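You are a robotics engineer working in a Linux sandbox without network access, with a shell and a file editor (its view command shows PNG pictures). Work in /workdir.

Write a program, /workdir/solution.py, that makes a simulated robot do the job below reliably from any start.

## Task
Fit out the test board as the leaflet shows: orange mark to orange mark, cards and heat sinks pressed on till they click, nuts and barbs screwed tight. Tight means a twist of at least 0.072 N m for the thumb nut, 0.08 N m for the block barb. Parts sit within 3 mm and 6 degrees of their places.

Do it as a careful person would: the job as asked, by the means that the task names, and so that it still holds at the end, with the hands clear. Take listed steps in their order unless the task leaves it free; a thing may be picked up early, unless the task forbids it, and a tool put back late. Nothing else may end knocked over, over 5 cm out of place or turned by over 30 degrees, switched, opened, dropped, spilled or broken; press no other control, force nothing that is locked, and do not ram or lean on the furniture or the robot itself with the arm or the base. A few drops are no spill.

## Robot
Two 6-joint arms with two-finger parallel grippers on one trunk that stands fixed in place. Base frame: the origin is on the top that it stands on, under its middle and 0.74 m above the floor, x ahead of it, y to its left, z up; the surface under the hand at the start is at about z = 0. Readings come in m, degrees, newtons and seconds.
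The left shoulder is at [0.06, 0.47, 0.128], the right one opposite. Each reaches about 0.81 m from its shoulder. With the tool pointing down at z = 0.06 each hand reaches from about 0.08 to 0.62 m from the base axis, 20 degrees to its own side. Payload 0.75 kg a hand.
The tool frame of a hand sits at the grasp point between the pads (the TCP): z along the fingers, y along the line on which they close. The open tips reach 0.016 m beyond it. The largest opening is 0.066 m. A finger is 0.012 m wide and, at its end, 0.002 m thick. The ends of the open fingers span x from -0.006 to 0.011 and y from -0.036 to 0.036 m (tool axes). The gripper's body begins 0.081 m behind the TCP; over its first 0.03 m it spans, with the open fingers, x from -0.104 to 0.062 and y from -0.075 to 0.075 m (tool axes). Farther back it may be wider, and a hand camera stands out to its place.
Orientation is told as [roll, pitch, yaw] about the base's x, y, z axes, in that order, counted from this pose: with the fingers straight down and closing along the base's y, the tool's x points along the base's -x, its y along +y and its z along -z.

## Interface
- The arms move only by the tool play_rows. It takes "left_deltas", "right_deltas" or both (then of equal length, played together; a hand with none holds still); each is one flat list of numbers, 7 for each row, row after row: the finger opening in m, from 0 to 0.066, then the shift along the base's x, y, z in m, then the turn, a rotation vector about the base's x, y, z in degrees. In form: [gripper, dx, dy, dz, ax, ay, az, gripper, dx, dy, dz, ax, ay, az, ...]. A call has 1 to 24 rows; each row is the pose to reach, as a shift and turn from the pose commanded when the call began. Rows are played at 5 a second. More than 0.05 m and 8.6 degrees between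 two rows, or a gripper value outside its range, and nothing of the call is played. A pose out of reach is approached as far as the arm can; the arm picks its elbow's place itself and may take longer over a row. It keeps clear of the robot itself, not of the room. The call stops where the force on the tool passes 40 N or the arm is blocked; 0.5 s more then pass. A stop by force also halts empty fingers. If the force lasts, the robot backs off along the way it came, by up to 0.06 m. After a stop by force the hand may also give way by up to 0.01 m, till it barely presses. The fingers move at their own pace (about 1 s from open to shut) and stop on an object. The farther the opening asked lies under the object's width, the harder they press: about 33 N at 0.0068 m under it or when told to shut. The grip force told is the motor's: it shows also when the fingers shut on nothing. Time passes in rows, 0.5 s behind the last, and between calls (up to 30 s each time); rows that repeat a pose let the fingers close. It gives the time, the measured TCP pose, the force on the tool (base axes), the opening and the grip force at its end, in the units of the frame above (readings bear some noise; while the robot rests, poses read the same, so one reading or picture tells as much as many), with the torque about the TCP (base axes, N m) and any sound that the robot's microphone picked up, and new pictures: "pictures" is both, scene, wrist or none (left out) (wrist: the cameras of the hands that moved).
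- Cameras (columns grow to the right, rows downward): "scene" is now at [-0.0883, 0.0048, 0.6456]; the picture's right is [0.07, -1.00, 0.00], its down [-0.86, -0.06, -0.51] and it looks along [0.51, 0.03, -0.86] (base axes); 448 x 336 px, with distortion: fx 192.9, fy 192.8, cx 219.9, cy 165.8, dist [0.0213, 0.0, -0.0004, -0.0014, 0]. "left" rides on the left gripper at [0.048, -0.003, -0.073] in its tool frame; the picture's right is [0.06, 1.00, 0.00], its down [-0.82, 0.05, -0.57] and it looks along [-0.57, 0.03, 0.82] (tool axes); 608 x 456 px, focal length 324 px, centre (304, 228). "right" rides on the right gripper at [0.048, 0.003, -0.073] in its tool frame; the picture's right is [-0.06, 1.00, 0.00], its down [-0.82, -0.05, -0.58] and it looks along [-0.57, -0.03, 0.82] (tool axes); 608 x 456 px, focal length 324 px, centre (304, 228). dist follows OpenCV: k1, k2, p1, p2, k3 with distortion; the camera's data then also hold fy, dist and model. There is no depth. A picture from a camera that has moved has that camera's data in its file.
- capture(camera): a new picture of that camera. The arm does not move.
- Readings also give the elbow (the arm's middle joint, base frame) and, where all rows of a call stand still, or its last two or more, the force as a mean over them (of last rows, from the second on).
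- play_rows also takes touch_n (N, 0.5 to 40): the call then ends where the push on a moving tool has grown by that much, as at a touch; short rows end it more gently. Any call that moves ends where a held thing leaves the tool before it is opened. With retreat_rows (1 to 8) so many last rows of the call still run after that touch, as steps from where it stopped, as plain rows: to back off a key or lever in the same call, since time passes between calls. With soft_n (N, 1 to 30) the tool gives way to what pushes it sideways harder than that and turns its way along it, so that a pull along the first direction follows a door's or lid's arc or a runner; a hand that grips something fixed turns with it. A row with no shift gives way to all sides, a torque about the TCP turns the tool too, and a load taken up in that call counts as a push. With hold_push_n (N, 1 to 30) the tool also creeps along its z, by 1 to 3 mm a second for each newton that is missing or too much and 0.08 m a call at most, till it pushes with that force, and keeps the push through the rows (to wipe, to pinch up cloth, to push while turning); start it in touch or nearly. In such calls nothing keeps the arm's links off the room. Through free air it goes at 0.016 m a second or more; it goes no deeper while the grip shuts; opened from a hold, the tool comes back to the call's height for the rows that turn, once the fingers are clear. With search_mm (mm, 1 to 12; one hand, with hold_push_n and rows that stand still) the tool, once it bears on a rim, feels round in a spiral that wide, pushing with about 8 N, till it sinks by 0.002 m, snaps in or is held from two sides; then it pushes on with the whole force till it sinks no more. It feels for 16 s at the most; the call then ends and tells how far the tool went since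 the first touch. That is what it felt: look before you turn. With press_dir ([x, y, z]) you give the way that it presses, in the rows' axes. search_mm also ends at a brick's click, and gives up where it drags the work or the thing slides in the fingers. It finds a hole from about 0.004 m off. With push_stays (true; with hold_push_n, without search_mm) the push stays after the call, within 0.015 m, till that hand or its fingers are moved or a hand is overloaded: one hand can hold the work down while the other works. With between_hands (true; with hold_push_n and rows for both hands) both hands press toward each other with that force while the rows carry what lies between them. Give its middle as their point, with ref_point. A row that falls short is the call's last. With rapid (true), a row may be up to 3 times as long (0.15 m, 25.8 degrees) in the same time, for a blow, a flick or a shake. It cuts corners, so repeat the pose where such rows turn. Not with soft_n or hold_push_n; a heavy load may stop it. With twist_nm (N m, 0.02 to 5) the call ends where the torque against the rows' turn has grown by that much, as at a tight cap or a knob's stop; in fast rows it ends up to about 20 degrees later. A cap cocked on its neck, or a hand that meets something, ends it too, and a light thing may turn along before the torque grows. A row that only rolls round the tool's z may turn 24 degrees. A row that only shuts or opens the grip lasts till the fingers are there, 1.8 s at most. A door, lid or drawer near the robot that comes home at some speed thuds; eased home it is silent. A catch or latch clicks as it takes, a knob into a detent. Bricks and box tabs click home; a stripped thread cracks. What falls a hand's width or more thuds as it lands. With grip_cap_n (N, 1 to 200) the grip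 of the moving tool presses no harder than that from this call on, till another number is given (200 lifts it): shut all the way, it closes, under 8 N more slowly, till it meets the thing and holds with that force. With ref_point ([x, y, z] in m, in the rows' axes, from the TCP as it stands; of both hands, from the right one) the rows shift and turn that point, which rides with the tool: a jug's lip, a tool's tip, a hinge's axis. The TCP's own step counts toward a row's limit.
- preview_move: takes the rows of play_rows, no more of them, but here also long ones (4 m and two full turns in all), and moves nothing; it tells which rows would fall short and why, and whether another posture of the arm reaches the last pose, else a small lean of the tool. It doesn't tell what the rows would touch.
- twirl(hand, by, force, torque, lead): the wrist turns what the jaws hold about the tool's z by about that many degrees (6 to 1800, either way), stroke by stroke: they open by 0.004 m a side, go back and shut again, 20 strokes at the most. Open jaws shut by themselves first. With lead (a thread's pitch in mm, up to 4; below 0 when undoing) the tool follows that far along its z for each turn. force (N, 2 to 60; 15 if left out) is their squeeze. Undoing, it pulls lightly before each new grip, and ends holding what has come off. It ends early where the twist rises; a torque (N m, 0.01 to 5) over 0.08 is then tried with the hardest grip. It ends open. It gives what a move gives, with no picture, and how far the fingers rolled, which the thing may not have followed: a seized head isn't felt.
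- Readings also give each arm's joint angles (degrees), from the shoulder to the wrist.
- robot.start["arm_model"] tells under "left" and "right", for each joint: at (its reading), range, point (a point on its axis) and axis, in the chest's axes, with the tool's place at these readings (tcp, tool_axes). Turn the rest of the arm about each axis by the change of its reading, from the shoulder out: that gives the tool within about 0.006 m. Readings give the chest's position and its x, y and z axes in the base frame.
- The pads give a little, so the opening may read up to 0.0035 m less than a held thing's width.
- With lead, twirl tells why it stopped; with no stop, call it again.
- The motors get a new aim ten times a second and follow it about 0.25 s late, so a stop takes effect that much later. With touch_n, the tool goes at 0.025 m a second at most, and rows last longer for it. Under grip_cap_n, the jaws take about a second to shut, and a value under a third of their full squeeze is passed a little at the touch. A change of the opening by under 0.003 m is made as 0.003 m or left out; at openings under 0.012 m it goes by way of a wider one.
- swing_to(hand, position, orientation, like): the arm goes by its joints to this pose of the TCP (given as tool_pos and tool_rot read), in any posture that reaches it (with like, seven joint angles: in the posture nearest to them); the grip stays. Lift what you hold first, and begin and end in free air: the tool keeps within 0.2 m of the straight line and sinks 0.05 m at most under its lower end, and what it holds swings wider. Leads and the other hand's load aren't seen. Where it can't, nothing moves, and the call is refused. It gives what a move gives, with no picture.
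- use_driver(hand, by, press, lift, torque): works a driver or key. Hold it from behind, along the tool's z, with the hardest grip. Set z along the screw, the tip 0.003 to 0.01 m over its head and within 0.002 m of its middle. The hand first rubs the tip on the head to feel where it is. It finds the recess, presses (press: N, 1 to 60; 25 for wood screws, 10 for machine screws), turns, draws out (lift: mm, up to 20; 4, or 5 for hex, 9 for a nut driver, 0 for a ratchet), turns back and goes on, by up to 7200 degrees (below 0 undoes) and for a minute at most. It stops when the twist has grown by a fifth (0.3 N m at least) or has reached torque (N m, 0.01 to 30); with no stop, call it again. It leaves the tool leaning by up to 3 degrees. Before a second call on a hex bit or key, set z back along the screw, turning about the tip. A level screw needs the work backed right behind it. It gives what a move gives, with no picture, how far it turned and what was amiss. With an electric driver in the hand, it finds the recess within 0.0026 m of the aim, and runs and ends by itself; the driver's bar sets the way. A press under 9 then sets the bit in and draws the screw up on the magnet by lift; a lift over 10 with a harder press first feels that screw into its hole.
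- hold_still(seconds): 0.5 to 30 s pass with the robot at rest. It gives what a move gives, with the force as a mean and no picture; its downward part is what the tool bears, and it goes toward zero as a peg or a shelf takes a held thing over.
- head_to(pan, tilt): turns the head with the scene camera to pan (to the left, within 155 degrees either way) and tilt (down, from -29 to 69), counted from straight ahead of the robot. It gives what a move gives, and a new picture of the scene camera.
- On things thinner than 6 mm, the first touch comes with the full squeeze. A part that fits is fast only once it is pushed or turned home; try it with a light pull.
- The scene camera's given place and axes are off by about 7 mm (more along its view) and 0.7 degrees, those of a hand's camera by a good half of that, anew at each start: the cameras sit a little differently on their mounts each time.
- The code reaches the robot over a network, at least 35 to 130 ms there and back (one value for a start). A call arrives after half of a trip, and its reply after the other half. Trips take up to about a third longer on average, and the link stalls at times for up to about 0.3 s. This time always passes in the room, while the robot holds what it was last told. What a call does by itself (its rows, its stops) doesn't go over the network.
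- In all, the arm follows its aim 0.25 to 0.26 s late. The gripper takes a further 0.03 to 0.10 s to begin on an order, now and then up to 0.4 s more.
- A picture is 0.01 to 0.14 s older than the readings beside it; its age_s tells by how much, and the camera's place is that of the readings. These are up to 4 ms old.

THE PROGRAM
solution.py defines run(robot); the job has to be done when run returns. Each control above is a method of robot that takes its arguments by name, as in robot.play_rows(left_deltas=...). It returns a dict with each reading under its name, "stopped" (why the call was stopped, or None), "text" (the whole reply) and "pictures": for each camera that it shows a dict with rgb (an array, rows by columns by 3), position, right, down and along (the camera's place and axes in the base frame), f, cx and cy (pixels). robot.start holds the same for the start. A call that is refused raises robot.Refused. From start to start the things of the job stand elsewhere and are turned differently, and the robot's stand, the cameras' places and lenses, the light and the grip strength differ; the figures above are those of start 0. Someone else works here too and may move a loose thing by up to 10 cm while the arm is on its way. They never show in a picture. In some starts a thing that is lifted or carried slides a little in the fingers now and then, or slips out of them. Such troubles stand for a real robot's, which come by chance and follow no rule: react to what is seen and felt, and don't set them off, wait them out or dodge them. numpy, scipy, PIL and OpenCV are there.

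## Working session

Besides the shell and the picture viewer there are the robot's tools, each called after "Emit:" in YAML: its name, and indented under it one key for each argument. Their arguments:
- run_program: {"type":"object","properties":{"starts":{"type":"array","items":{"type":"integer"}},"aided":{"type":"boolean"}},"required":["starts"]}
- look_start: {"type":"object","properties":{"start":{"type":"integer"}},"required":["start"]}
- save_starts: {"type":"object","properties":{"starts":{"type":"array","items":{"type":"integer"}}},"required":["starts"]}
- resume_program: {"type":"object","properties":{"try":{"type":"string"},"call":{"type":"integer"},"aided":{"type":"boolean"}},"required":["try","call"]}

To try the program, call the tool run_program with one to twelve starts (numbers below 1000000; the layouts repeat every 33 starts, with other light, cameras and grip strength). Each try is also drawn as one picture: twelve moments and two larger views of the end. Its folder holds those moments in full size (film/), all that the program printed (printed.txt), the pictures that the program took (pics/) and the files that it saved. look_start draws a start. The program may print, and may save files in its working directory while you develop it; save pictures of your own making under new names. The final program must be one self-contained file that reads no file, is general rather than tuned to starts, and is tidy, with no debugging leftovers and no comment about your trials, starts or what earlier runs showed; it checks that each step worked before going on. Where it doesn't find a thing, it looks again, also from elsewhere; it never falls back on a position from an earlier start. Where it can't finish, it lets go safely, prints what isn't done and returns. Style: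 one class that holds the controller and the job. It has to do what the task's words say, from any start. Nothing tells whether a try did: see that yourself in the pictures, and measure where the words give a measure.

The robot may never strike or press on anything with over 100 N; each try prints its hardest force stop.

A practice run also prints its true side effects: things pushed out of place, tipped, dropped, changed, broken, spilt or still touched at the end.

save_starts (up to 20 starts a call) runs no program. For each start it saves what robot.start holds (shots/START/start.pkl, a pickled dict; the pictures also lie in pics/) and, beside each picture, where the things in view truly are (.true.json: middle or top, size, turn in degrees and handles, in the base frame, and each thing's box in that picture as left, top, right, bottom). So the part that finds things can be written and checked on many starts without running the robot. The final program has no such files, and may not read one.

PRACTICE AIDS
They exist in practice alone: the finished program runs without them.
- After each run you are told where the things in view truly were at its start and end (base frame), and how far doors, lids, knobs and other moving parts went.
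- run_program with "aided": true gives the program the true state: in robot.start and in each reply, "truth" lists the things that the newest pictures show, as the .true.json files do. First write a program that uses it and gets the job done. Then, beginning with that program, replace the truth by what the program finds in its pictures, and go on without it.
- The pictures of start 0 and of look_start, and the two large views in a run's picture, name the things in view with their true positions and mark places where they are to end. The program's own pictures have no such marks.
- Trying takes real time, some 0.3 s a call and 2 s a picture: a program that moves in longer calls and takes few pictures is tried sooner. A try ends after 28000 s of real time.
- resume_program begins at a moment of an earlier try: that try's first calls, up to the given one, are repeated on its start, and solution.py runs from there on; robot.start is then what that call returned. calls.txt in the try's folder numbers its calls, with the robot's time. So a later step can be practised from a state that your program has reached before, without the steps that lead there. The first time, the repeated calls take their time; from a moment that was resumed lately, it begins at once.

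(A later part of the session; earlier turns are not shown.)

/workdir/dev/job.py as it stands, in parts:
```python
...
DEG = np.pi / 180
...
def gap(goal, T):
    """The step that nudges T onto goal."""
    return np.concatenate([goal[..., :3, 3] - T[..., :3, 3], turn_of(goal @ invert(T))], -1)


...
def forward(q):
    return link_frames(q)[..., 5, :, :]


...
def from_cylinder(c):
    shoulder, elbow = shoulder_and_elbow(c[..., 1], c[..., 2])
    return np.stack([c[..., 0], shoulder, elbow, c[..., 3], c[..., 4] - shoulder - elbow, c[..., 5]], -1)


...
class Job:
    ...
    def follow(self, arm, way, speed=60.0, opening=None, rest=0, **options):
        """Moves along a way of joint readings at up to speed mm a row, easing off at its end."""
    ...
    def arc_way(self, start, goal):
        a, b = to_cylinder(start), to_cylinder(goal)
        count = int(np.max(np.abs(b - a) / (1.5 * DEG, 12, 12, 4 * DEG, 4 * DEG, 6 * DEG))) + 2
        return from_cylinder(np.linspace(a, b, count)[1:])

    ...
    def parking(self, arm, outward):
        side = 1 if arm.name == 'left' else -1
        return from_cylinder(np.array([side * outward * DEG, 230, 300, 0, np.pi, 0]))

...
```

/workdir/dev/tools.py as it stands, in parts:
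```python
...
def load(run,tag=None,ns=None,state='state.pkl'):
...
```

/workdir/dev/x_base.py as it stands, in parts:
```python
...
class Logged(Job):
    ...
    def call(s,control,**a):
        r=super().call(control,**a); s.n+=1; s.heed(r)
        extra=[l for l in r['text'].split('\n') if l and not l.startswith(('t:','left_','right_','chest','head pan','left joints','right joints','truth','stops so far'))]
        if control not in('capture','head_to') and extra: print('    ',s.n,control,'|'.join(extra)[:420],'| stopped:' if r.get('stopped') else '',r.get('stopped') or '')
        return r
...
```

```bash
cd /workdir && cat src/40_search.py src/30_camera.py; cat dev/tools.py | head -80; ls runs | tail -20
```

```text
# ------------------------------------------------------------------------------------ searching pictures for models

EXPLAINED, COVERED = 254, 255
CELL, LEVELS = 3, np.arange(3, 70, 8)


def colour_names(rgb):
    """Each pixel's place in COLOURS, with the light's cast taken out."""
    logs = np.log(cv2.GaussianBlur(rgb, (0, 0), 0.8) + np.float32(6))
    red, blue, bright = logs[..., 0] - logs[..., 1], logs[..., 2] - logs[..., 1], logs.max(-1)
    pale = (np.abs(red) < 0.12) & (np.abs(blue + 0.03) < 0.18) & (bright > 4.4)
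    if pale.mean() > 0.05:
        red, blue = red - np.median(red[pale]), blue - np.median(blue[pale])
    rules = {'blue': (blue > 0.13) & (red < -0.18), 'green': (red < -0.14) & (blue < 0.08),
             'red': (red > 0.4) & (blue > -0.25), 'orange': (red > 0.34) & (blue < -0.25), 'gold': blue < -0.26,
             'dark': bright < 4.3, 'grey': (np.abs(red) < 0.14) & (np.abs(blue + 0.04) < 0.24)}
    return np.select(list(rules.values()), [COLOURS.index(name) for name in rules]).astype(np.uint8)


def outline_mask(view, bodies, rim=3):
    """The pixels that the bodies cover, and a rim around them."""
    mask = np.zeros(view.rgb.shape[:2], np.uint8)
    for model, T in bodies:
        for piece in model.pieces:
            corners = carry(T, piece.corners)
            depth = project(view, corners)[1]
            front = depth > 12
            share = ((depth[front, None] - 12) / (depth[front, None] - depth[~front]))[..., None]
            cut = (1 - share) * corners[front, None] + share * corners[~front]
            if front.any():
                pixels = project(view, np.vstack([corners[front], cut.reshape(-1, 3)]))[0]
                cv2.fillConvexPoly(mask, cv2.convexHull(pixels.round().astype(np.int32)), 1)
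    return cv2.dilate(mask, np.ones((2 * rim + 1, 2 * rim + 1), np.uint8)) > 0


def prepare(view):
    """Adds the maps that a search reads: the edges' doubled directions at two scales, and the colours."""
    if hasattr(view, 'fields'):
        return
    tone = tone_of(view).astype(np.float32)
    across, down = cv2.Sobel(tone, -1, 1, 0, scale=1 / 8), cv2.Sobel(tone, -1, 0, 1, scale=1 / 8)
    add = lambda image: cv2.transform(image, np.ones((1, 3)))
    doubled = np.dstack([add(across * across - down * down), add(2 * across * down)])
    size = cv2.magnitude(doubled[..., 0], doubled[..., 1]) + 1e-6
    covered = outline_mask(view, view.blockers)
    covered[[0, -1]] = covered[:, [0, -1]] = True
    strength = edge_strength(view, np.sqrt(size), tone[..., 1]) ** 2 * ~covered
    edges = np.dstack([doubled * (strength / size)[..., None], strength])
    view.fields = []
    for blur in (float(np.clip(550 / view.pose[2, 3], 2, 4)), 1.0):
        spread = cv2.GaussianBlur(edges, (0, 0), blur)
        view.fields.append((127 * spread[..., :2] / (spread[..., 2:] + 0.16 / blur)).astype(np.int8).reshape(-1, 2))
    edgy = np.uint8(length(spread[..., :2]) > 0.15)
    edges = view.fields[1].reshape(*edgy.shape, 2) * edgy[..., None] / np.float32(127)
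    spread = cv2.GaussianBlur(np.dstack([edges, length(edges)]), (0, 0), 5)
    view.edgy = cv2.dilate(255 * edgy, np.ones((7, 7), np.uint8))
    view.knotty = np.uint8(np.clip(850 * (spread[..., 2] - length(spread[..., :2])), 0, 255))
    view.colours = np.where(covered, COVERED, colour_names(view.rgb)).astype(np.uint8)


def masked(view, bodies, lined=(), rim=3):
    """A copy of the view in which a search passes over the bodies, and over the edges of the lined ones."""
    prepare(view)
    lines = np.zeros(view.rgb.shape[:2], np.uint8)
    for model, T in lined:
        columns, rows = edges_in_view(model, T, view)[1].round().astype(int).T
        lines[rows, columns] = 1
    covered = outline_mask(view, bodies, rim) | (cv2.dilate(lines, np.ones((7, 7), np.uint8)) > 0)
    return Record(**{**vars(view), 'colours': np.maximum(view.colours, covered * np.uint8(EXPLAINED))})


def pixel_index(view, flat):
    """Where the rays (x / z and y / z in the camera's frame) fall in the flattened picture."""
    rows, columns = view.rgb.shape[:2]
    u, v = flat[0] * view.f + np.float32(view.centre[0] + 0.5), flat[1] * view.f + np.float32(view.centre[1] + 0.5)
    return np.clip(v, 0, rows - 1).astype(np.int32) * columns + np.clip(u, 0, columns - 1).astype(np.int32)


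def aspect_of(sight):
    polar, azimuth = np.arccos(0.9999 * sight[..., 2]), np.arctan2(sight[..., 1], sight[..., 0])
    return (polar * 8 / np.pi).astype(int) * 16 + (azimuth * 7.999 / np.pi + 8).astype(int)


def aspects_of(model):
    """For 8 x 16 directions of sight: some of the model's visible edge points and of its coloured spots."""
    if not hasattr(model, 'aspects'):
        random, edges, skin = np.random.default_rng(0), model.edges, model.skin[model.skin[:, 6] > 0]
        edges, skin, lines, spots = random.permutation(edges)[:1200], random.permutation(skin)[:300], [], []
        for polar, azimuth in (grid(range(8), range(-8, 8)) + 0.5) * np.pi / 8:
            sight = np.array([np.sin(polar) * np.cos(azimuth), np.sin(polar) * np.sin(azimuth), np.cos(polar)])
            left, right = edges[:, 6:9] @ sight, edges[:, 9:12] @ sight
            seen = edges[np.where(edges[:, 12] > 0, left * right < 0, np.maximum(left, right) > 0.12)][:300]
            seen = seen[~hidden_by(model, 2000 * sight, seen[:, :3])] if len(seen) else edges
            share = np.cumsum(seen[:, 13] * length(np.cross(seen[:, 3:6], sight)))
            lines.append(seen[np.searchsorted(share, (np.arange(56) + 0.5) / 56 * share[-1]), :6])
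            seen = skin[skin[:, 3:6] @ sight > 0.25]
            seen = seen[~hidden_by(model, 2000 * sight, seen[:, :3])] if len(seen) else skin
            spots.append(np.resize(seen[:, [0, 1, 2, 6]], (24, 4)))
        model.aspects = np.float32(lines).transpose(0, 2, 1).copy(), np.float32(spots).transpose(0, 2, 1).copy()
    return model.aspects


def likeness(model, poses, views, fine):
    """How well the pictures bear out the model at each pose, by its edges and by its colours (each up to 1)."""
    lines, spots = aspects_of(model)
    sums, poses, size = np.zeros((4, len(poses))), np.float32(poses), length(model.corners).max()
    for view in views:
        back = np.float32(invert(view.pose))
        place = carry(back, poses[:, :3, 3])
        ahead = np.flatnonzero((np.abs(place[:, :2]) < place[:, 2:] * (0.94, 0.7) + size).all(1)
                               & (length(place) < 480 + size))
        if not len(ahead):
            continue
        prepare(view)
        axes, place = back[:3, :3] @ poses[ahead, :3, :3], place[ahead, :, None]
        aspect = aspect_of(unit(-(place * axes).sum(1)))
        weight = np.minimum(200 / length(place[..., 0]), 1.3) ** 2
        x, y, z = (axes @ lines[aspect, :3] + place).transpose(1, 0, 2)
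        dx, dy, dz = (axes @ lines[aspect, 3:]).transpose(1, 0, 2)
        x, y = x / np.maximum(z, 1), y / np.maximum(z, 1)
        dx, dy, index = dx - x * dz, dy - y * dz, pixel_index(view, (x, y))
        field = view.fields[fine].take(index, 0)
        behind = view.colours.take(index)
        shown = behind < EXPLAINED
        doubled = np.array([dy * dy - dx * dx, -2 * dx * dy]) * (shown / (dx * dx + dy * dy + np.float32(1e-6)))
        match = (field[..., 0] * doubled[0] + field[..., 1] * doubled[1]) / 127
        one_sided = ((match - (match.sum(1) / (shown.sum(1) + 1e-6))[:, None]) * doubled).mean(2)
        x, y, z = (axes @ spots[aspect, :3] + place).transpose(1, 0, 2)
        names = view.colours.take(pixel_index(view, (x / np.maximum(z, 1), y / np.maximum(z, 1))))
        sums[:, ahead] += weight * [match.mean(1) - 0.7 * np.hypot(*one_sided),
                                    shown.mean(1) + 0.15 * (behind == EXPLAINED).mean(1),
                                    (names == spots[aspect, 3]).mean(1), (names < EXPLAINED).mean(1)]
    return sums[0] / (sums[1] + 0.3), sums[2] / (sums[3] + 0.3)


def distinct(kind, poses, values, count):
    """The best of the poses that differ from each other, three at most in one place."""
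    chosen = []
    while len(chosen) < count and len(values) and values.max() > 0:
        best = poses[np.argmax(values)]
        chosen.append(best)
        away, axes = length(poses[:, :3, 3] - best[:3, 3]), np.einsum('nij,ij->nj', poses[:, :3, :3], best[:3, :3])
        heading = (1, axes[:, 0], np.abs(axes[:, 0]))[kind.folds]
        crowded = sum(length(pose[:3, 3] - best[:3, 3]) < 14 for pose in chosen) >= 3
        values = np.where((away < 7) & (axes[:, 2] > 0.85) & (heading > 0.85) | (away < 14) & crowded, 0, values)
    return np.reshape(chosen, (-1, 4, 4))


def climb(score, poses, spread, random, rounds=6):
    """Improves each of the poses by random steps of falling size. Gives the poses and their scores, best first."""
    for k in range(rounds):
        steps = random.normal(size=(len(poses), 60, 6)) * spread * 0.72 ** k * random.uniform(0.2, 1, (len(poses), 60, 1))
        steps[:, 0] = 0
        trials = nudged(poses[:, None], steps)
        values = score(trials.reshape(-1, 4, 4), int(k >= rounds // 2)).reshape(len(poses), -1)
        poses = trials[np.arange(len(poses)), values.argmax(1)]
    order = np.argsort(-values.max(1))
    return poses[order], values.max(1)[order]


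def volume_of(views, name, region, levels):
    """The mean of one of the pictures' maps, from 0 to 1, in the cells of the region at each of the levels."""
    shape = tuple((np.ptp(region, axis=0) // CELL).astype(int))
    cells, sums = region[0] + CELL * grid(*map(range, shape)), np.zeros((len(levels), *shape, 2), np.float32)
    for view in views:
        rays = np.c_[cells, np.zeros(len(cells))] - view.pose[:3, 3]
        near = ((length(rays) < 480) & (rays @ view.pose[:3, 2] > 60)).reshape(*shape, 1)
        image = np.dstack([getattr(view, name), np.full_like(view.colours, 255)]) * (view.colours < EXPLAINED)[..., None]
        for level, height in zip(sums, levels[levels < view.pose[2, 3] - 20]):
            level += near * from_above(view, image, region[0], shape, CELL, height)
    return sums[..., 0] / (sums[..., 1] + 100)


def knots_in(views, region):
    """The places where edges of all directions meet, as on a small part, and how strongly; strongest first."""
    knots = cv2.GaussianBlur(volume_of(views, 'knotty', region, np.array([10, 16, 26])).max(0), (0, 0), 1.3)
    cells = np.argwhere((knots == cv2.dilate(knots, np.ones((7, 7)))) & (knots > 0.25))
    order = np.argsort(-knots[tuple(cells.T)])
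    return region[0] + CELL * cells[order], knots[tuple(cells[order].T)]


def orientations(kind):
    """The ways in which a part may lie, each as a list of its turns about the vertical."""
    for rest in [*kind.rests, *kind.leans]:
        folds = kind.folds if abs(rest[2, 2]) > 0.9 else 1
        turns = (round(2 * np.pi * kind.radius / 6) + 8) // folds if folds else 1
        yield about(Z, np.arange(turns) * 2 * np.pi / turns / max(folds, 1)) @ rest


def dropped(kind, poses, ground):
    """The poses, raised or lowered till the part rests on the ground."""
    poses, points = poses.copy(), np.float32(kind.outline[::len(kind.outline) // 60 + 1])
    for part in np.array_split(poses, len(poses) // 4000 + 1):
        places = carry(np.float32(part), points)
        part[:, 2, 3] += (height_at(ground, places) - places[..., 2]).max(1)
    return poses


def poses_around(kind, place):
    steps = grid(*[np.arange(-12.5, 13, 2.5)] * 2, [0])
    spots = frame(np.r_[place, 0] + steps[length(steps) < 0.75 * kind.radius])
    return (spots[:, None] @ np.vstack(list(orientations(kind)))).reshape(-1, 4, 4)


def poses_on_edges(kind, views, region, most=20000):
    """The poses in the region at which the part's upper edges lie best on edges in the pictures."""
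    reach, found = int(kind.radius / CELL) + 2, []
    volume = volume_of(views, 'edgy', region + CELL * reach * np.array([[-1], [1]]), LEVELS)
    rows, columns = np.array(volume.shape[1:]) - 2 * reach
    cells = np.c_[region[0] + CELL * grid(range(rows), range(columns)), np.zeros(rows * columns)]
    for turns in orientations(kind):
        points = aspects_of(kind.model)[0][aspect_of(turns[0, 2, :3]), :3, ::2].T
        for T in turns:
            places = carry(T, points) - carry(T, kind.model.corners)[:, 2].min() * Z
            steps = np.c_[np.clip(places[:, 2] // 8, 0, len(LEVELS) - 1), places[:, :2] / CELL + reach + 0.5]
            share = sum(volume[k, i:i + rows, j:j + columns] for k, i, j in steps.astype(int)).ravel() / len(steps)
            best = np.flatnonzero(share > 0.45)
            best = best[np.argsort(-share[best])[:4 * most // len(turns)]]
            found.append((frame(cells[best]) @ T, share[best]))
    poses, shares = (np.concatenate(column) for column in zip(*found))
    return poses[np.argsort(-shares)[:most]]


# ------------------------------------------------------------------------------------ pictures

def project(view, points):
    """Pixels and depths of world points (... x 3)."""
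    local = (points - view.pose[:3, 3]) @ view.pose[:3, :3]
    return local[..., :2] / np.maximum(local[..., 2:], 1.0) * view.f + view.centre, local[..., 2]


def on_level(view, pixels, height):
    """Where the rays through the pixels meet the level plane at that height."""
    flat = (np.asarray(pixels, float) - view.centre) / view.f
    rays = flat @ view.pose[:3, :2].T + view.pose[:3, 2]
    return view.pose[:3, 3] + rays * ((height - view.pose[2, 3]) / np.minimum(rays[..., 2:], -1e-3))


def from_above(view, image, corner, shape, cell, height):
    """The image laid on a level plane: rows run along x and columns along y, from the corner."""
    plane = np.array([[0, cell, corner[0]], [cell, 0, corner[1]], [0, 0, height]], float)
    plane[:, 2] -= view.pose[:3, 3]
    lens = np.array([[view.f, 0, view.centre[0]], [0, view.f, view.centre[1]], [0, 0, 1]])
    return cv2.warpPerspective(image, lens @ view.pose[:3, :3].T @ plane, (shape[1], shape[0]),
                               flags=cv2.INTER_LINEAR | cv2.WARP_INVERSE_MAP)


def is_green(rgb):
    rgb = rgb.astype(np.float32)
    return (rgb[..., 1] > 1.1 * rgb[..., 0]) & (rgb[..., 1] > 1.04 * rgb[..., 2]) & (rgb[..., 1] > 25)


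def bright_pads(view, slack):
    """Small bright spots on green ground, as points on the board's plane."""
    cell, corner = 0.4, np.array([-90.0, -130.0]) - slack
    shape = ((np.array([240, 260]) + 2 * slack) / cell).astype(int)
    flat = from_above(view, view.rgb, corner, shape, cell, BOARD_TOP)
    red = flat[..., 0].astype(np.float32)
    sharp, around = cv2.GaussianBlur(red, (0, 0), 2) + 12, cv2.medianBlur(flat[::4, ::4].copy(), 5)
    spot = np.log(sharp / (cv2.GaussianBlur(red, (0, 0), 6) + 12))
    ground = is_green(around)
    ground &= around[..., 1] > 0.55 * np.median(np.r_[around[ground, 1], 0])
    i, j = np.nonzero(((spot == cv2.dilate(spot, np.ones((5, 5)))) & (spot > 0.05))[1:-1, 1:-1])
    i, j = i + 1, j + 1
    i, j = np.array([i, j])[:, ground[i // 4, j // 4] & (sharp[i, j] > 1.2 * (around[i // 4, j // 4, 0] + 12.0))]
    di, dj = (spot[i + 1, j] - spot[i - 1, j]) / 2, (spot[i, j + 1] - spot[i, j - 1]) / 2
    ii, jj = spot[i + 1, j] + spot[i - 1, j] - 2 * spot[i, j], spot[i, j + 1] + spot[i, j - 1] - 2 * spot[i, j]
    ij = (spot[i + 1, j + 1] + spot[i - 1, j - 1] - spot[i + 1, j - 1] - spot[i - 1, j + 1]) / 4
    det = np.maximum(ii * jj - ij * ij, 1e-12)
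    peaks = np.c_[i - (jj * di - ij * dj) / det, j - (ii * dj - ij * di) / det]
    return peaks[det > 0.12 * (ii + jj) ** 2] * cell + corner


def match_pads(spots, slack):
    """Lays the spots on the board's pads by the turn, scale and shift that most of them vote for."""
    if slack > 15:
        middle = spots[np.argmax((length(spots[:, None] - spots) < 45).sum(1))]
        trials = grid(np.arange(-10, 10.1, 1.25) * DEG, np.arange(0.86, 1.15, 0.02))
    else:
        middle, trials = np.median(spots, 0), grid([0], [1])
    near = np.argsort(length(spots - middle))[:45 if slack > 15 else 120]
    best, bins = (0, None), int(2 * slack) + 1
    for angle, scale in trials:
        moved = middle + scale * (spots - middle) @ about(Z, angle)[:2, :2].T
        votes = np.round((PADS[:, None] - moved[near]).reshape(-1, 2) + slack).astype(int)
        votes = votes[((votes >= 0) & (votes < bins)).all(1)]
        count = np.bincount(votes[:, 0] * bins + votes[:, 1], minlength=bins ** 2).reshape(bins, bins)
        count = cv2.GaussianBlur(count.astype(np.float32), (3, 3), 0.8)
        if count.max() > best[0]:
            best = count.max(), moved + np.unravel_index(count.argmax(), count.shape) - slack
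    return best[1], near


def pixel_slopes(view, points, pivot):
    """How the pixels of world points move when the points shift, and turn about the pivot (n x 2 x 6)."""
    pixels, depth = project(view, points)
    flat = (pixels - view.centre) / view.f
    shift = (view.pose[:3, :2].T - flat[..., None] * view.pose[:3, 2]) * (view.f / depth)[:, None, None]
    return np.concatenate([shift, np.cross((points - pivot)[:, None], shift)], -1)


def locate_by_pads(view, slack):
    """The camera's frame and its covariance from the pads that it sees, or None.

    slack: how far (mm) the pads may lie from where the view's present frame expects them."""
    spots = bright_pads(view, slack)
    if len(spots) < 14:
        return None
    pixels = project(view, np.c_[spots, np.full(len(spots), BOARD_TOP)])[0]
    laid, near = match_pads(spots, slack)
    if laid is None:
        return None
    trial, tree = Record(**vars(view)), cKDTree(PADS)
    leeway = np.diag(np.r_[[slack] * 3, [slack / 300] * 3] ** -2.0)
    for k, limit in enumerate((1.4, 1.4, 1.4, 1.0, 0.8, 0.6)):
        distance, index = tree.query(laid)
        used = distance < limit
        if k == 0:
            used &= np.isin(np.arange(len(spots)), near)
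        if used.sum() < 10:
            return None
        points = np.c_[PADS[index[used]], np.full(used.sum(), BOARD_TOP)]
        for _ in range(3):
            miss = pixels[used] - project(trial, points)[0]
            slope = -pixel_slopes(trial, points, trial.pose[:3, 3])
            weight = 1 / 0.25 ** 2 / (1 + (length(miss) / (0.4 + np.median(length(miss)))) ** 2)
            normal = np.einsum('n,nai,naj->ij', weight, slope, slope) + leeway
            right = np.einsum('n,nai,na->i', weight, slope, miss) + leeway @ gap(view.pose, trial.pose)
            trial.pose = nudged(trial.pose, np.linalg.solve(normal, right))
        laid = on_level(trial, pixels, BOARD_TOP)[:, :2]
    if used.sum() < 11 + 0.2 * len(spots):
        return None
    return trial.pose, np.linalg.inv(normal)
import sys,time,pickle,os,glob; sys.path.insert(0,'/workdir/dev')
from job import *
np.set_printoptions(precision=2,suppress=True,linewidth=190)
MODELS=dict(F1=FINGERS[1],F0=FINGERS[-1],PALM=PALM,FORE=FORE,UPPER=UPPER,**{k.name:k.model for k in KINDS}); KIND={k.name:k for k in KINDS}
def load(run,tag=None,ns=None,state='state.pkl'):
    d=glob.glob(f'/workdir/runs/{run}')[0]; st=pickle.load(open(d+'/'+state,'rb')); arms={a['name']:Record(**a) for a in st['arms']}; V=[]
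    for f in sorted(glob.glob(d+'/w/*.pkl'),key=lambda f:int(os.path.basename(f)[:-4])):
        if ns is not None and int(os.path.basename(f)[:-4]) not in ns: continue
        m=pickle.load(open(f,'rb'))
        if tag is not None and m['tag'] not in ([tag] if isinstance(tag,str) else tag): continue
        v=Record(**m); v.rgb=cv2.imread(f[:-3]+'png')[:,:,::-1].copy(); v.centre=np.array([303.5,227.5]); v.arm=arms[m['arm']]; v.run=run
        v.blockers=[(MODELS[n],T) for n,T in v.blockers]; v.cover=[(MODELS[n],T) for n,T in v.cover]
        V.append(v)
    st=Record(**st); st.arms=list(arms.values()); st.dir=d
    st.shift=np.r_[np.round((st.base[:2,3]-(-303,-25))/50)*50+(-303,-25),0]
    return V,st
def truth(st):
    return [(k[0],np.array(k[1:])+st.shift,t.get('yaw',t.get('turn')),t) for k,t in st.things.items()]
def dummy(st):
    j=Job.__new__(Job); j.random=np.random.default_rng(0); j.arms=st.arms; j.base=st.base; j.parts=[]; j.leaflet=st.leaflet; j.maps={}
    for a in j.arms: a.load=None
    j.furnish(); return j
def vis(model,T,v,others=()):
    E=model.edges; eye=(invert(T)@v.pose)[:3,3]; d=unit(eye-E[:,:3]); a,b=(d*E[:,6:9]).sum(1),(d*E[:,9:12]).sum(1)
    k=np.nonzero(np.where(E[:,12]>0,a*b<0,np.maximum(a,b)>0.1))[0]
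    return k[~hidden_by(model,eye,E[k,:3])]
def crop(v,items,centre,half,size=380,gamma=0.8,upright=True):
    """virtual camera aimed at centre, showing +-half mm, z up; items=[(model,T)]"""
    c=np.array(centre,float); d=c-v.pose[:3,3]; P=facing(d,-Z if abs(unit(d)[2])<0.97 else -X,v.pose[:3,3]); f=size/2/half*length(d)
    w=Record(pose=P,f=f,centre=np.array([size/2,size/2])); K=lambda u:np.array([[u.f,0,u.centre[0]],[0,u.f,u.centre[1]],[0,0,1]])
    im=cv2.warpPerspective(v.rgb,K(v)@v.pose[:3,:3].T@P[:3,:3]@np.linalg.inv(K(w)),(size,size),flags=cv2.INTER_CUBIC|cv2.WARP_INVERSE_MAP)
    im=(255*(im/255.)**gamma).astype(np.uint8)
    for m,T,*col in items:
        k=vis(m,T,v)
        for p in project(w,carry(T,m.edges[k,:3]))[0]:
            if np.abs(p).max()<1e4: cv2.circle(im,(int(p[0]*4),int(p[1]*4)),4,col[0] if col else (255,0,255),-1,cv2.LINE_AA,2)
    cv2.putText(im,str(getattr(v,'n','')),(2,12),0,0.4,(255,255,0),1); return im
def ortho(v,T,xr,yr,z,res=0.15,gamma=0.8,tick=10):
    """plane z of frame T; image x = T.x to the right, image y = T.y up"""
    w=Record(pose=invert(T)@v.pose,f=v.f,centre=v.centre); sh=(int((xr[1]-xr[0])/res),int((yr[1]-yr[0])/res))
    im=from_above(w,v.rgb,(xr[0],yr[0]),sh,res,z); im=np.ascontiguousarray((255*(im/255.)**gamma).astype(np.uint8).transpose(1,0,2)[::-1])
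    return ticks(im,xr,yr,res,tick)
def ticks(im,xr,yr,res,tick):
    for x in np.arange(np.ceil(xr[0]/tick)*tick,xr[1],tick):
        for y in np.arange(np.ceil(yr[0]/tick)*tick,yr[1],tick):
            p=(int((x-xr[0])/res),int(im.shape[0]-1-(y-yr[0])/res)); cv2.drawMarker(im,p,(255,0,255) if x==0 or y==0 else (0,255,255),cv2.MARKER_CROSS,5,1)
            if y-tick<yr[0]: cv2.putText(im,'%d'%x,(p[0]-8,im.shape[0]-3),0,0.33,(255,0,0),1)
            if x-tick<xr[0]: cv2.putText(im,'%d'%y,(0,p[1]+3),0,0.33,(255,0,0),1)
    return im
def sheet(ims,cols,out='a'):
    H=max(i.shape[0] for i in ims);W=max(i.shape[1] for i in ims); ims=[np.pad(i,((0,H-i.shape[0]),(0,W-i.shape[1]),(0,0))) for i in ims]
    while len(ims)%cols: ims.append(np.zeros_like(ims[0]))
    cv2.imwrite(f'/workdir/v/{out}.png',np.vstack([np.hstack(ims[k:k+cols]) for k in range(0,len(ims),cols)])[:,:,::-1])
def flow(ims,width,out='a'):
    rows=[[]]
    for i in ims:
        if rows[-1] and sum(j.shape[1] for j in rows[-1])+i.shape[1]>width: rows.append([])
        rows[-1].append(i)
    R=[]
    for r in rows:
        H=max(i.shape[0] for i in r); a=np.hstack([np.pad(i,((0,H-i.shape[0]),(0,0),(0,0))) for i in r]); R.append(np.pad(a,((0,0),(0,max(0,width-a.shape[1])),(0,0))))
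    cv2.imwrite(f'/workdir/v/{out}.png',np.vstack(R)[:,:,::-1])
def thing(st,name,near=None):
    c=[(carry(st.base,np.array([k[1:]]))[0],t) for k,t in st.things.items() if k[0]==name]
    return min(c,key=lambda c:length(c[0]-near)) if near is not None else c[0]
def aim(V):
    """point where the views' aim rays meet"""
    A=np.zeros((3,3));b=np.zeros(3)
    for v in V: r=v.pose[:3,:3]@unit((0,110-228,324)); M=np.eye(3)-np.outer(r,r); A+=M; b+=M@v.pose[:3,3]
    return np.linalg.solve(A,b)
def share(model,T,V,blockers=(),w=0.6):
    a=b=0
    for v in V:
        P,px,n,s=edges_in_view(model,T,v,blockers(v) if callable(blockers) else blockers)
        if len(P):
            o,st=edge_profiles(v,px,n,3); a+=s@(st*np.exp(-0.5*(o/w)**2)).max(1); b+=s.sum()
    return a/max(b,1)
def fingermask(v):
    return []
def dims(make,P,sets,free=None,rounds=3,span=1.2,doubt=None,step=1.5,blockers=()):
013_start13
013_start16
013_start20
013_start26
013_start3
013_start30
013_start4
013_start5
014_start0
014_start1
014_start10
014_start12
014_start4
014_start7
015_start0
015_start1
015_start7
016_start1
016_start7
017_start0
```

```bash
cd /workdir && cat solution.py; cat dev/lag5.py | head -40; ls dev
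```

```text
import sys; sys.path.insert(0,'/workdir/dev')
from x_base import *
def run(robot):
    j=Logged(robot); L=[]
    for a in j.arms: j.follow(a,j.arc_way(a.q,j.parking(a,10)),50)
    a=j.arms[j.start_no%2]; sg=1 if a.name=='right' else -1
    q=from_cylinder(np.array([sg*56*DEG,470,230,0,np.pi,0])); j.follow(a,j.arc_way(a.q,q),40,rest=2)
    C=[a.q+a.lag]
    def go(tag,rows,**o):
        rows=C[0]+np.atleast_2d(rows); st=gap(forward(rows),forward(C[0])); q0=a.q
        r=j.call('play_rows',**{a.name+'_deltas':np.c_[np.full(len(st),0.066),st[:,:3]/1000,st[:,3:]/DEG].ravel().tolist()},pictures='none',**o)
        L.append((tag,rows-C[0],q0,a.q,a.force,r[a.name+'_ft_torque'],r['t'])); C[0]=rows[-1]; pickle.dump((d,L),open('L.pkl','wb'))
    d=np.array([0.1,0.1,0.1,0.1,-0.1,0.1])*DEG*(sg,1,1,1,1,1)
    ramp=lambda v,n,rest=0:np.outer(np.r_[np.arange(1,n+1)/n,[1]*rest],v)
    N=14
    for tag,k,n,rest,o in [('plain',1,1,0,{}),('tiny',0.1,1,0,{}),('micro',0.01,1,0,{}),('rest3',1,1,3,{}),('touch',1,1,0,dict(touch_n=40)),('soft',1,1,0,dict(soft_n=30)),('rapid',1,1,0,dict(rapid=True)),('twist',1,1,0,dict(twist_nm=5)),('still',0,1,0,{}),('3x',3,1,0,{}),('3x/6',3,6,0,{})]:
        go('load',ramp(25*d,4,2))
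        for i in range(N): go(tag,ramp(k*d,n,rest),**o)
        go('back',ramp(-(25+N*k)*d,5))
    go('load',ramp(25*d,4,2)); c=a.q+DEAD_BAND*np.sign(d)
    for i in range(N):
        c=c+d; T=forward(c); q0=a.q
        r=j.call('swing_to',hand=a.name,position=((T[:3,3]+SHOULDERS[a.name])/1000).tolist(),orientation=Rotation.from_matrix((T@DOWN)[:3,:3]).as_euler('xyz',degrees=True).tolist())
        L.append(('swing',d[None],q0,a.q,a.force,r[a.name+'_ft_torque'],r['t'])); pickle.dump((d,L),open('L.pkl','wb'))
import sys; sys.path.insert(0,'/workdir/dev')
from tools import *
for run in sys.argv[1:]:
    d,L=pickle.load(open(f'/workdir/runs/{run}/L.pkl','rb')); print(run)
    for tag,G in itertools.groupby(L,lambda l:l[0]):
        G=list(G)
        if tag in('load','back'): continue
        E=np.array([(q1-q0)-rows[-1] for _,rows,q0,q1,*_ in G]); F=np.array([g[4] for g in G])
        print('%-6s'%tag,'rms',(E.std(0)/DEG),'F sd',F.std(0),'dt %.2f'%np.mean(np.diff([g[6] for g in G])),' dq3',' '.join('%.2f'%((g[3]-g[2])[2]/DEG) for g in G))
__pycache__
bmap1.py
bmap2.py
bmap3.py
bmap4.py
bmap5.py
build.py
cal1.py
cal2.py
d1.py
d2.py
d3.py
d4.py
d5.py
d6.py
d7.py
ex.py
fit_block_barb.pkl
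fit_graphics_card.pkl
fit_long_heat_sink.pkl
fit_mounting_spring.pkl
fit_narrow_heat_sink.pkl
fit_processor.pkl
fit_square_heat_sink.pkl
fit_thumb_nut.pkl
fit_water_block.pkl
job.py
kin.py
lag1.py
lag2.py
lag3.py
lag4.py
lag5.py
lg.sh
lib0.py
m1.py
m10.py
m11.py
m12.py
m13.py
m14.py
m15.py
m2.py
m3.py
m4.py
m5.py
m6.py
m7.py
m8.py
m9.py
p1.py
places.pkl
pm.py
sheet.py
t1.py
t2.py
tools.py
x_base.py
x_fit1.py
```

```bash
cd /workdir && cat > solution.py <<'EOF'
import sys; sys.path.insert(0,'/workdir/dev')
from x_base import *
def run(robot):
    j=Logged(robot); L=[]
    for a in j.arms: j.follow(a,j.arc_way(a.q,j.parking(a,10)),50)
    a=j.arms[j.start_no%2]; sg=1 if a.name=='right' else -1
    q=from_cylinder(np.array([sg*56*DEG,470,230,0,np.pi,0])); j.follow(a,j.arc_way(a.q,q),40,rest=2)
    C=[a.q+a.lag]
    def go(tag,rows,**o):
        rows=C[0]+np.atleast_2d(rows); st=gap(forward(rows),forward(C[0])); q0=a.q
        r=j.call('play_rows',**{a.name+'_deltas':np.c_[np.full(len(st),0.066),st[:,:3]/1000,st[:,3:]/DEG].ravel().tolist()},pictures='none',**o)
        L.append((tag,rows-C[0],q0,a.q,a.force,r[a.name+'_ft_torque'],r['t'])); C[0]=rows[-1]; pickle.dump((d,L),open('L.pkl','wb'))
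    d=np.array([0.1,0.1,0.1,0.1,-0.1,0.1])*DEG*(sg,1,1,1,1,1)
    ramp=lambda v,n,rest=0:np.outer(np.r_[np.arange(1,n+1)/n,[1]*rest],v)
    N=12
    for tag,k,n,rest,o in [('.005x8',0.4,8,0,{}),('.01x8',0.8,8,0,{}),('.02x8',1.6,8,0,{}),('.04x8',3.2,8,0,{}),('.02x1',0.2,1,0,{}),('.04x1',0.4,1,0,{}),('.01x24',2.4,24,0,{}),('0x8',0,8,0,{})]:
        go('load',ramp(25*d,4,2))
        for i in range(N): go(tag,ramp(k*d,n,rest),**o)
        go('back',ramp(-(25+N*k)*d,5))
EOF
```

```text
(no output)
```

Emit:
run_program:
  starts: [0,1]
  aided: true

```text
start 0: the program ran to its end; ended at 248 s after 115 calls; force stops 0; side effects: none; picture: runs/018_start0/film.png
truly, at the start (base frame, m): processor middle [0.243, -0.183, 0.016], turned 0.0 degrees; water block middle [0.416, -0.236, 0.014], turned -174.0 degrees; mounting spring middle [0.43, -0.151, 0.009], turned -143.0 degrees; narrow heat sink middle [0.298, 0.428, 0.007], turned 167.0 degrees; long heat sink middle [0.055, 0.15, 0.007], turned 35.0 degrees; square heat sink middle [0.487, 0.466, 0.008], turned -48.0 degrees; thumb nut middle [0.193, 0.047, 0.008], turned 87.0 degrees; thumb nut middle [0.136, -0.098, 0.008], turned 3.0 degrees; thumb nut middle [0.068, -0.311, 0.008], turned -9.0 degrees; thumb nut middle [0.069, -0.225, 0.008], turned 89.0 degrees; block barb middle [0.317, -0.274, 0.014], turned -47.0 degrees; block barb middle [0.564, -0.176, 0.01], turned 1.0 degrees; memory stick middle [0.295, 0.308, 0.022], turned -90.0 degrees; memory stick middle [0.295, 0.276, 0.022], turned -90.0 degrees; memory stick middle [0.295, 0.244, 0.022], turned 90.0 degrees; memory stick middle [0.295, 0.212, 0.022], turned -90.0 degrees
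truly, at the end (base frame, m): processor middle [0.243, -0.183, 0.016], turned 0.0 degrees; water block middle [0.416, -0.236, 0.014], turned -174.0 degrees; narrow heat sink middle [0.298, 0.428, 0.007], turned 167.0 degrees; long heat sink middle [0.055, 0.15, 0.007], turned 35.0 degrees; square heat sink middle [0.487, 0.466, 0.008], turned -48.0 degrees; thumb nut middle [0.193, 0.047, 0.008], turned 87.0 degrees; thumb nut middle [0.136, -0.098, 0.008], turned 3.0 degrees; thumb nut middle [0.068, -0.311, 0.008], turned -9.0 degrees; thumb nut middle [0.069, -0.225, 0.008], turned 89.0 degrees; block barb middle [0.317, -0.274, 0.014], turned -47.0 degrees; block barb middle [0.564, -0.176, 0.01], turned 1.0 degrees; memory stick middle [0.295, 0.308, 0.022], turned -90.0 degrees; memory stick middle [0.295, 0.276, 0.022], turned -90.0 degrees; memory stick middle [0.295, 0.244, 0.022], turned 90.0 degrees; memory stick middle [0.295, 0.212, 0.022], turned -90.0 degrees; graphics card middle [0.499, 0.262, 0.008], turned -87.0 degrees

start 1: the program ran to its end; ended at 250 s after 115 calls; force stops 0; side effects: none; picture: runs/018_start1/film.png
truly, at the start (base frame, m): processor middle [0.242, -0.209, 0.012], turned 0.0 degrees; water block middle [0.438, -0.254, 0.014], turned 152.0 degrees; mounting spring middle [0.329, -0.236, 0.013], turned -124.0 degrees; mounting spring middle [0.462, -0.139, 0.009], turned 139.0 degrees; narrow heat sink middle [0.12, 0.072, 0.007], turned 43.0 degrees; long heat sink middle [0.176, 0.358, 0.007], turned 162.0 degrees; square heat sink middle [0.498, 0.442, 0.008], turned -74.0 degrees; thumb nut middle [0.481, -0.068, 0.008], turned 85.0 degrees; thumb nut middle [0.17, -0.122, 0.008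], turned 155.0 degrees; thumb nut middle [0.212, -0.102, 0.013], turned -111.0 degrees; thumb nut middle [0.036, -0.138, 0.008], turned 23.0 degrees; block barb middle [0.145, -0.054, 0.01], turned -110.0 degrees; block barb middle [0.378, -0.144, 0.01], turned -125.0 degrees; memory stick middle [0.295, 0.308, 0.022], turned -90.0 degrees; memory stick middle [0.295, 0.276, 0.022], turned -90.0 degrees; memory stick middle [0.295, 0.244, 0.022], turned 90.0 degrees
truly, at the end (base frame, m): processor middle [0.242, -0.209, 0.012], turned 0.0 degrees; water block middle [0.438, -0.254, 0.014], turned 152.0 degrees; mounting spring middle [0.153, 0.0, 0.009], turned 81.0 degrees; mounting spring middle [0.462, -0.139, 0.009], turned 139.0 degrees; narrow heat sink middle [0.12, 0.072, 0.007], turned 43.0 degrees; long heat sink middle [0.176, 0.358, 0.007], turned 162.0 degrees; square heat sink middle [0.498, 0.442, 0.008], turned -74.0 degrees; thumb nut middle [0.17, -0.122, 0.008], turned 155.0 degrees; thumb nut middle [0.212, -0.102, 0.013], turned -111.0 degrees; thumb nut middle [0.036, -0.138, 0.008], turned 23.0 degrees; block barb middle [0.145, -0.054, 0.01], turned -110.0 degrees; block barb middle [0.378, -0.144, 0.01], turned -125.0 degrees; memory stick middle [0.295, 0.308, 0.022], turned -90.0 degrees; memory stick middle [0.295, 0.276, 0.022], turned -90.0 degrees; memory stick middle [0.295, 0.244, 0.022], turned 90.0 degrees; memory stick middle [0.295, 0.212, 0.022], turned -90.0 degrees
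```

```bash
cd /workdir; cat > dev/lag6.py <<'EOF'
import sys; sys.path.insert(0,'/workdir/dev')
from tools import *
for run in sys.argv[1:]:
    d,L=pickle.load(open(f'/workdir/runs/{run}/L.pkl','rb')); print(run)
    for tag,G in itertools.groupby(L,lambda l:l[0]):
        G=list(G)
        if tag in('load','back'): continue
        E=np.array([(q1-q0)-rows[-1] for _,rows,q0,q1,*_ in G]); F=np.array([g[4] for g in G])
        print('%-7s'%tag,'rms',(E[1:].std(0)/DEG),'cum sd',(np.cumsum(E,0).std(0)/DEG),'dt %.2f'%np.mean(np.diff([g[6] for g in G])),' cum3',' '.join('%.2f'%(e/DEG) for e in np.cumsum(E[:,2])))
EOF
python3 dev/lag6.py 018_start0 018_start1
```

```text
018_start0
.005x8  rms [0.04 0.1  0.09 0.07 0.08 0.11] cum sd [0.05 0.1  0.08 0.07 0.11 0.12] dt 2.15  cum3 0.21 0.19 0.11 0.10 0.18 0.39 0.23 0.25 0.30 0.25 0.31 0.23
.01x8   rms [0.07 0.09 0.13 0.09 0.17 0.08] cum sd [0.06 0.1  0.15 0.08 0.19 0.1 ] dt 2.15  cum3 0.32 0.25 0.28 0.37 0.72 0.69 0.60 0.57 0.51 0.42 0.33 0.44
.02x8   rms [0.07 0.12 0.09 0.13 0.14 0.15] cum sd [0.05 0.11 0.15 0.09 0.12 0.11] dt 2.15  cum3 0.30 0.40 0.49 0.74 0.67 0.67 0.65 0.70 0.59 0.65 0.77 0.82
.04x8   rms [0.11 0.11 0.22 0.11 0.17 0.19] cum sd [0.09 0.12 0.17 0.09 0.13 0.13] dt 2.16  cum3 -0.24 -0.25 0.14 -0.01 -0.22 -0.08 -0.16 0.14 -0.06 0.28 0.18 0.02
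.02x1   rms [0.03 0.09 0.09 0.07 0.13 0.06] cum sd [0.05 0.1  0.18 0.07 0.17 0.06] dt 0.76  cum3 0.16 0.18 0.14 0.18 0.23 0.27 0.54 0.58 0.47 0.51 0.56 0.56
.04x1   rms [0.08 0.1  0.1  0.11 0.09 0.03] cum sd [0.06 0.1  0.08 0.1  0.08 0.09] dt 0.76  cum3 0.06 0.30 0.24 0.21 0.21 0.17 0.16 0.04 0.02 0.13 0.16 0.06
.01x24  rms [0.09 0.15 0.21 0.13 0.18 0.19] cum sd [0.07 0.11 0.14 0.12 0.14 0.16] dt 5.36  cum3 0.13 0.37 0.37 0.43 0.19 0.36 0.21 0.55 0.42 0.12 0.22 0.54
0x8     rms [0.   0.04 0.05 0.   0.06 0.03] cum sd [0.03 0.08 0.05 0.01 0.04 0.03] dt 2.15  cum3 0.10 0.01 0.10 0.12 0.17 0.11 0.12 0.17 0.11 0.14 0.19 0.22
018_start1
.005x8  rms [0.03 0.07 0.08 0.09 0.15 0.08] cum sd [0.05 0.06 0.09 0.1  0.12 0.08] dt 2.17  cum3 0.10 0.13 0.13 0.06 -0.04 0.09 0.09 0.15 0.11 0.28 0.29 0.23
.01x8   rms [0.06 0.1  0.18 0.1  0.18 0.09] cum sd [0.06 0.07 0.13 0.07 0.11 0.19] dt 2.17  cum3 0.09 0.49 0.36 0.36 0.23 0.39 0.61 0.41 0.41 0.30 0.36 0.24
.02x8   rms [0.06 0.11 0.14 0.1  0.17 0.09] cum sd [0.06 0.08 0.12 0.12 0.09 0.08] dt 2.17  cum3 -0.03 0.20 0.20 0.41 0.20 0.28 0.17 0.03 0.23 0.25 0.36 0.34
.04x8   rms [0.06 0.16 0.19 0.09 0.23 0.2 ] cum sd [0.06 0.14 0.22 0.11 0.2  0.12] dt 2.18  cum3 -0.01 0.25 0.41 0.46 0.56 0.61 0.82 0.43 0.21 0.44 0.55 0.74
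.02x1   rms [0.03 0.05 0.08 0.06 0.09 0.04] cum sd [0.03 0.07 0.07 0.06 0.11 0.06] dt 0.77  cum3 -0.06 0.13 0.17 0.14 0.04 0.06 0.08 0.13 0.14 0.13 -0.01 0.00
.04x1   rms [0.03 0.06 0.1  0.07 0.09 0.11] cum sd [0.03 0.04 0.1  0.06 0.11 0.2 ] dt 0.79  cum3 -0.12 0.05 0.25 0.11 0.12 0.16 0.20 0.22 0.13 0.12 0.24 0.24
.01x24  rms [0.06 0.12 0.19 0.12 0.25 0.19] cum sd [0.05 0.08 0.13 0.12 0.15 0.16] dt 5.38  cum3 -0.10 0.24 0.17 0.24 0.10 0.20 0.29 0.10 0.42 0.13 0.25 0.37
0x8     rms [0.01 0.04 0.06 0.   0.06 0.08] cum sd [0.02 0.07 0.14 0.01 0.09 0.17] dt 2.17  cum3 0.09 0.10 0.23 0.15 0.26 0.34 0.40 0.44 0.38 0.43 0.46 0.51
```

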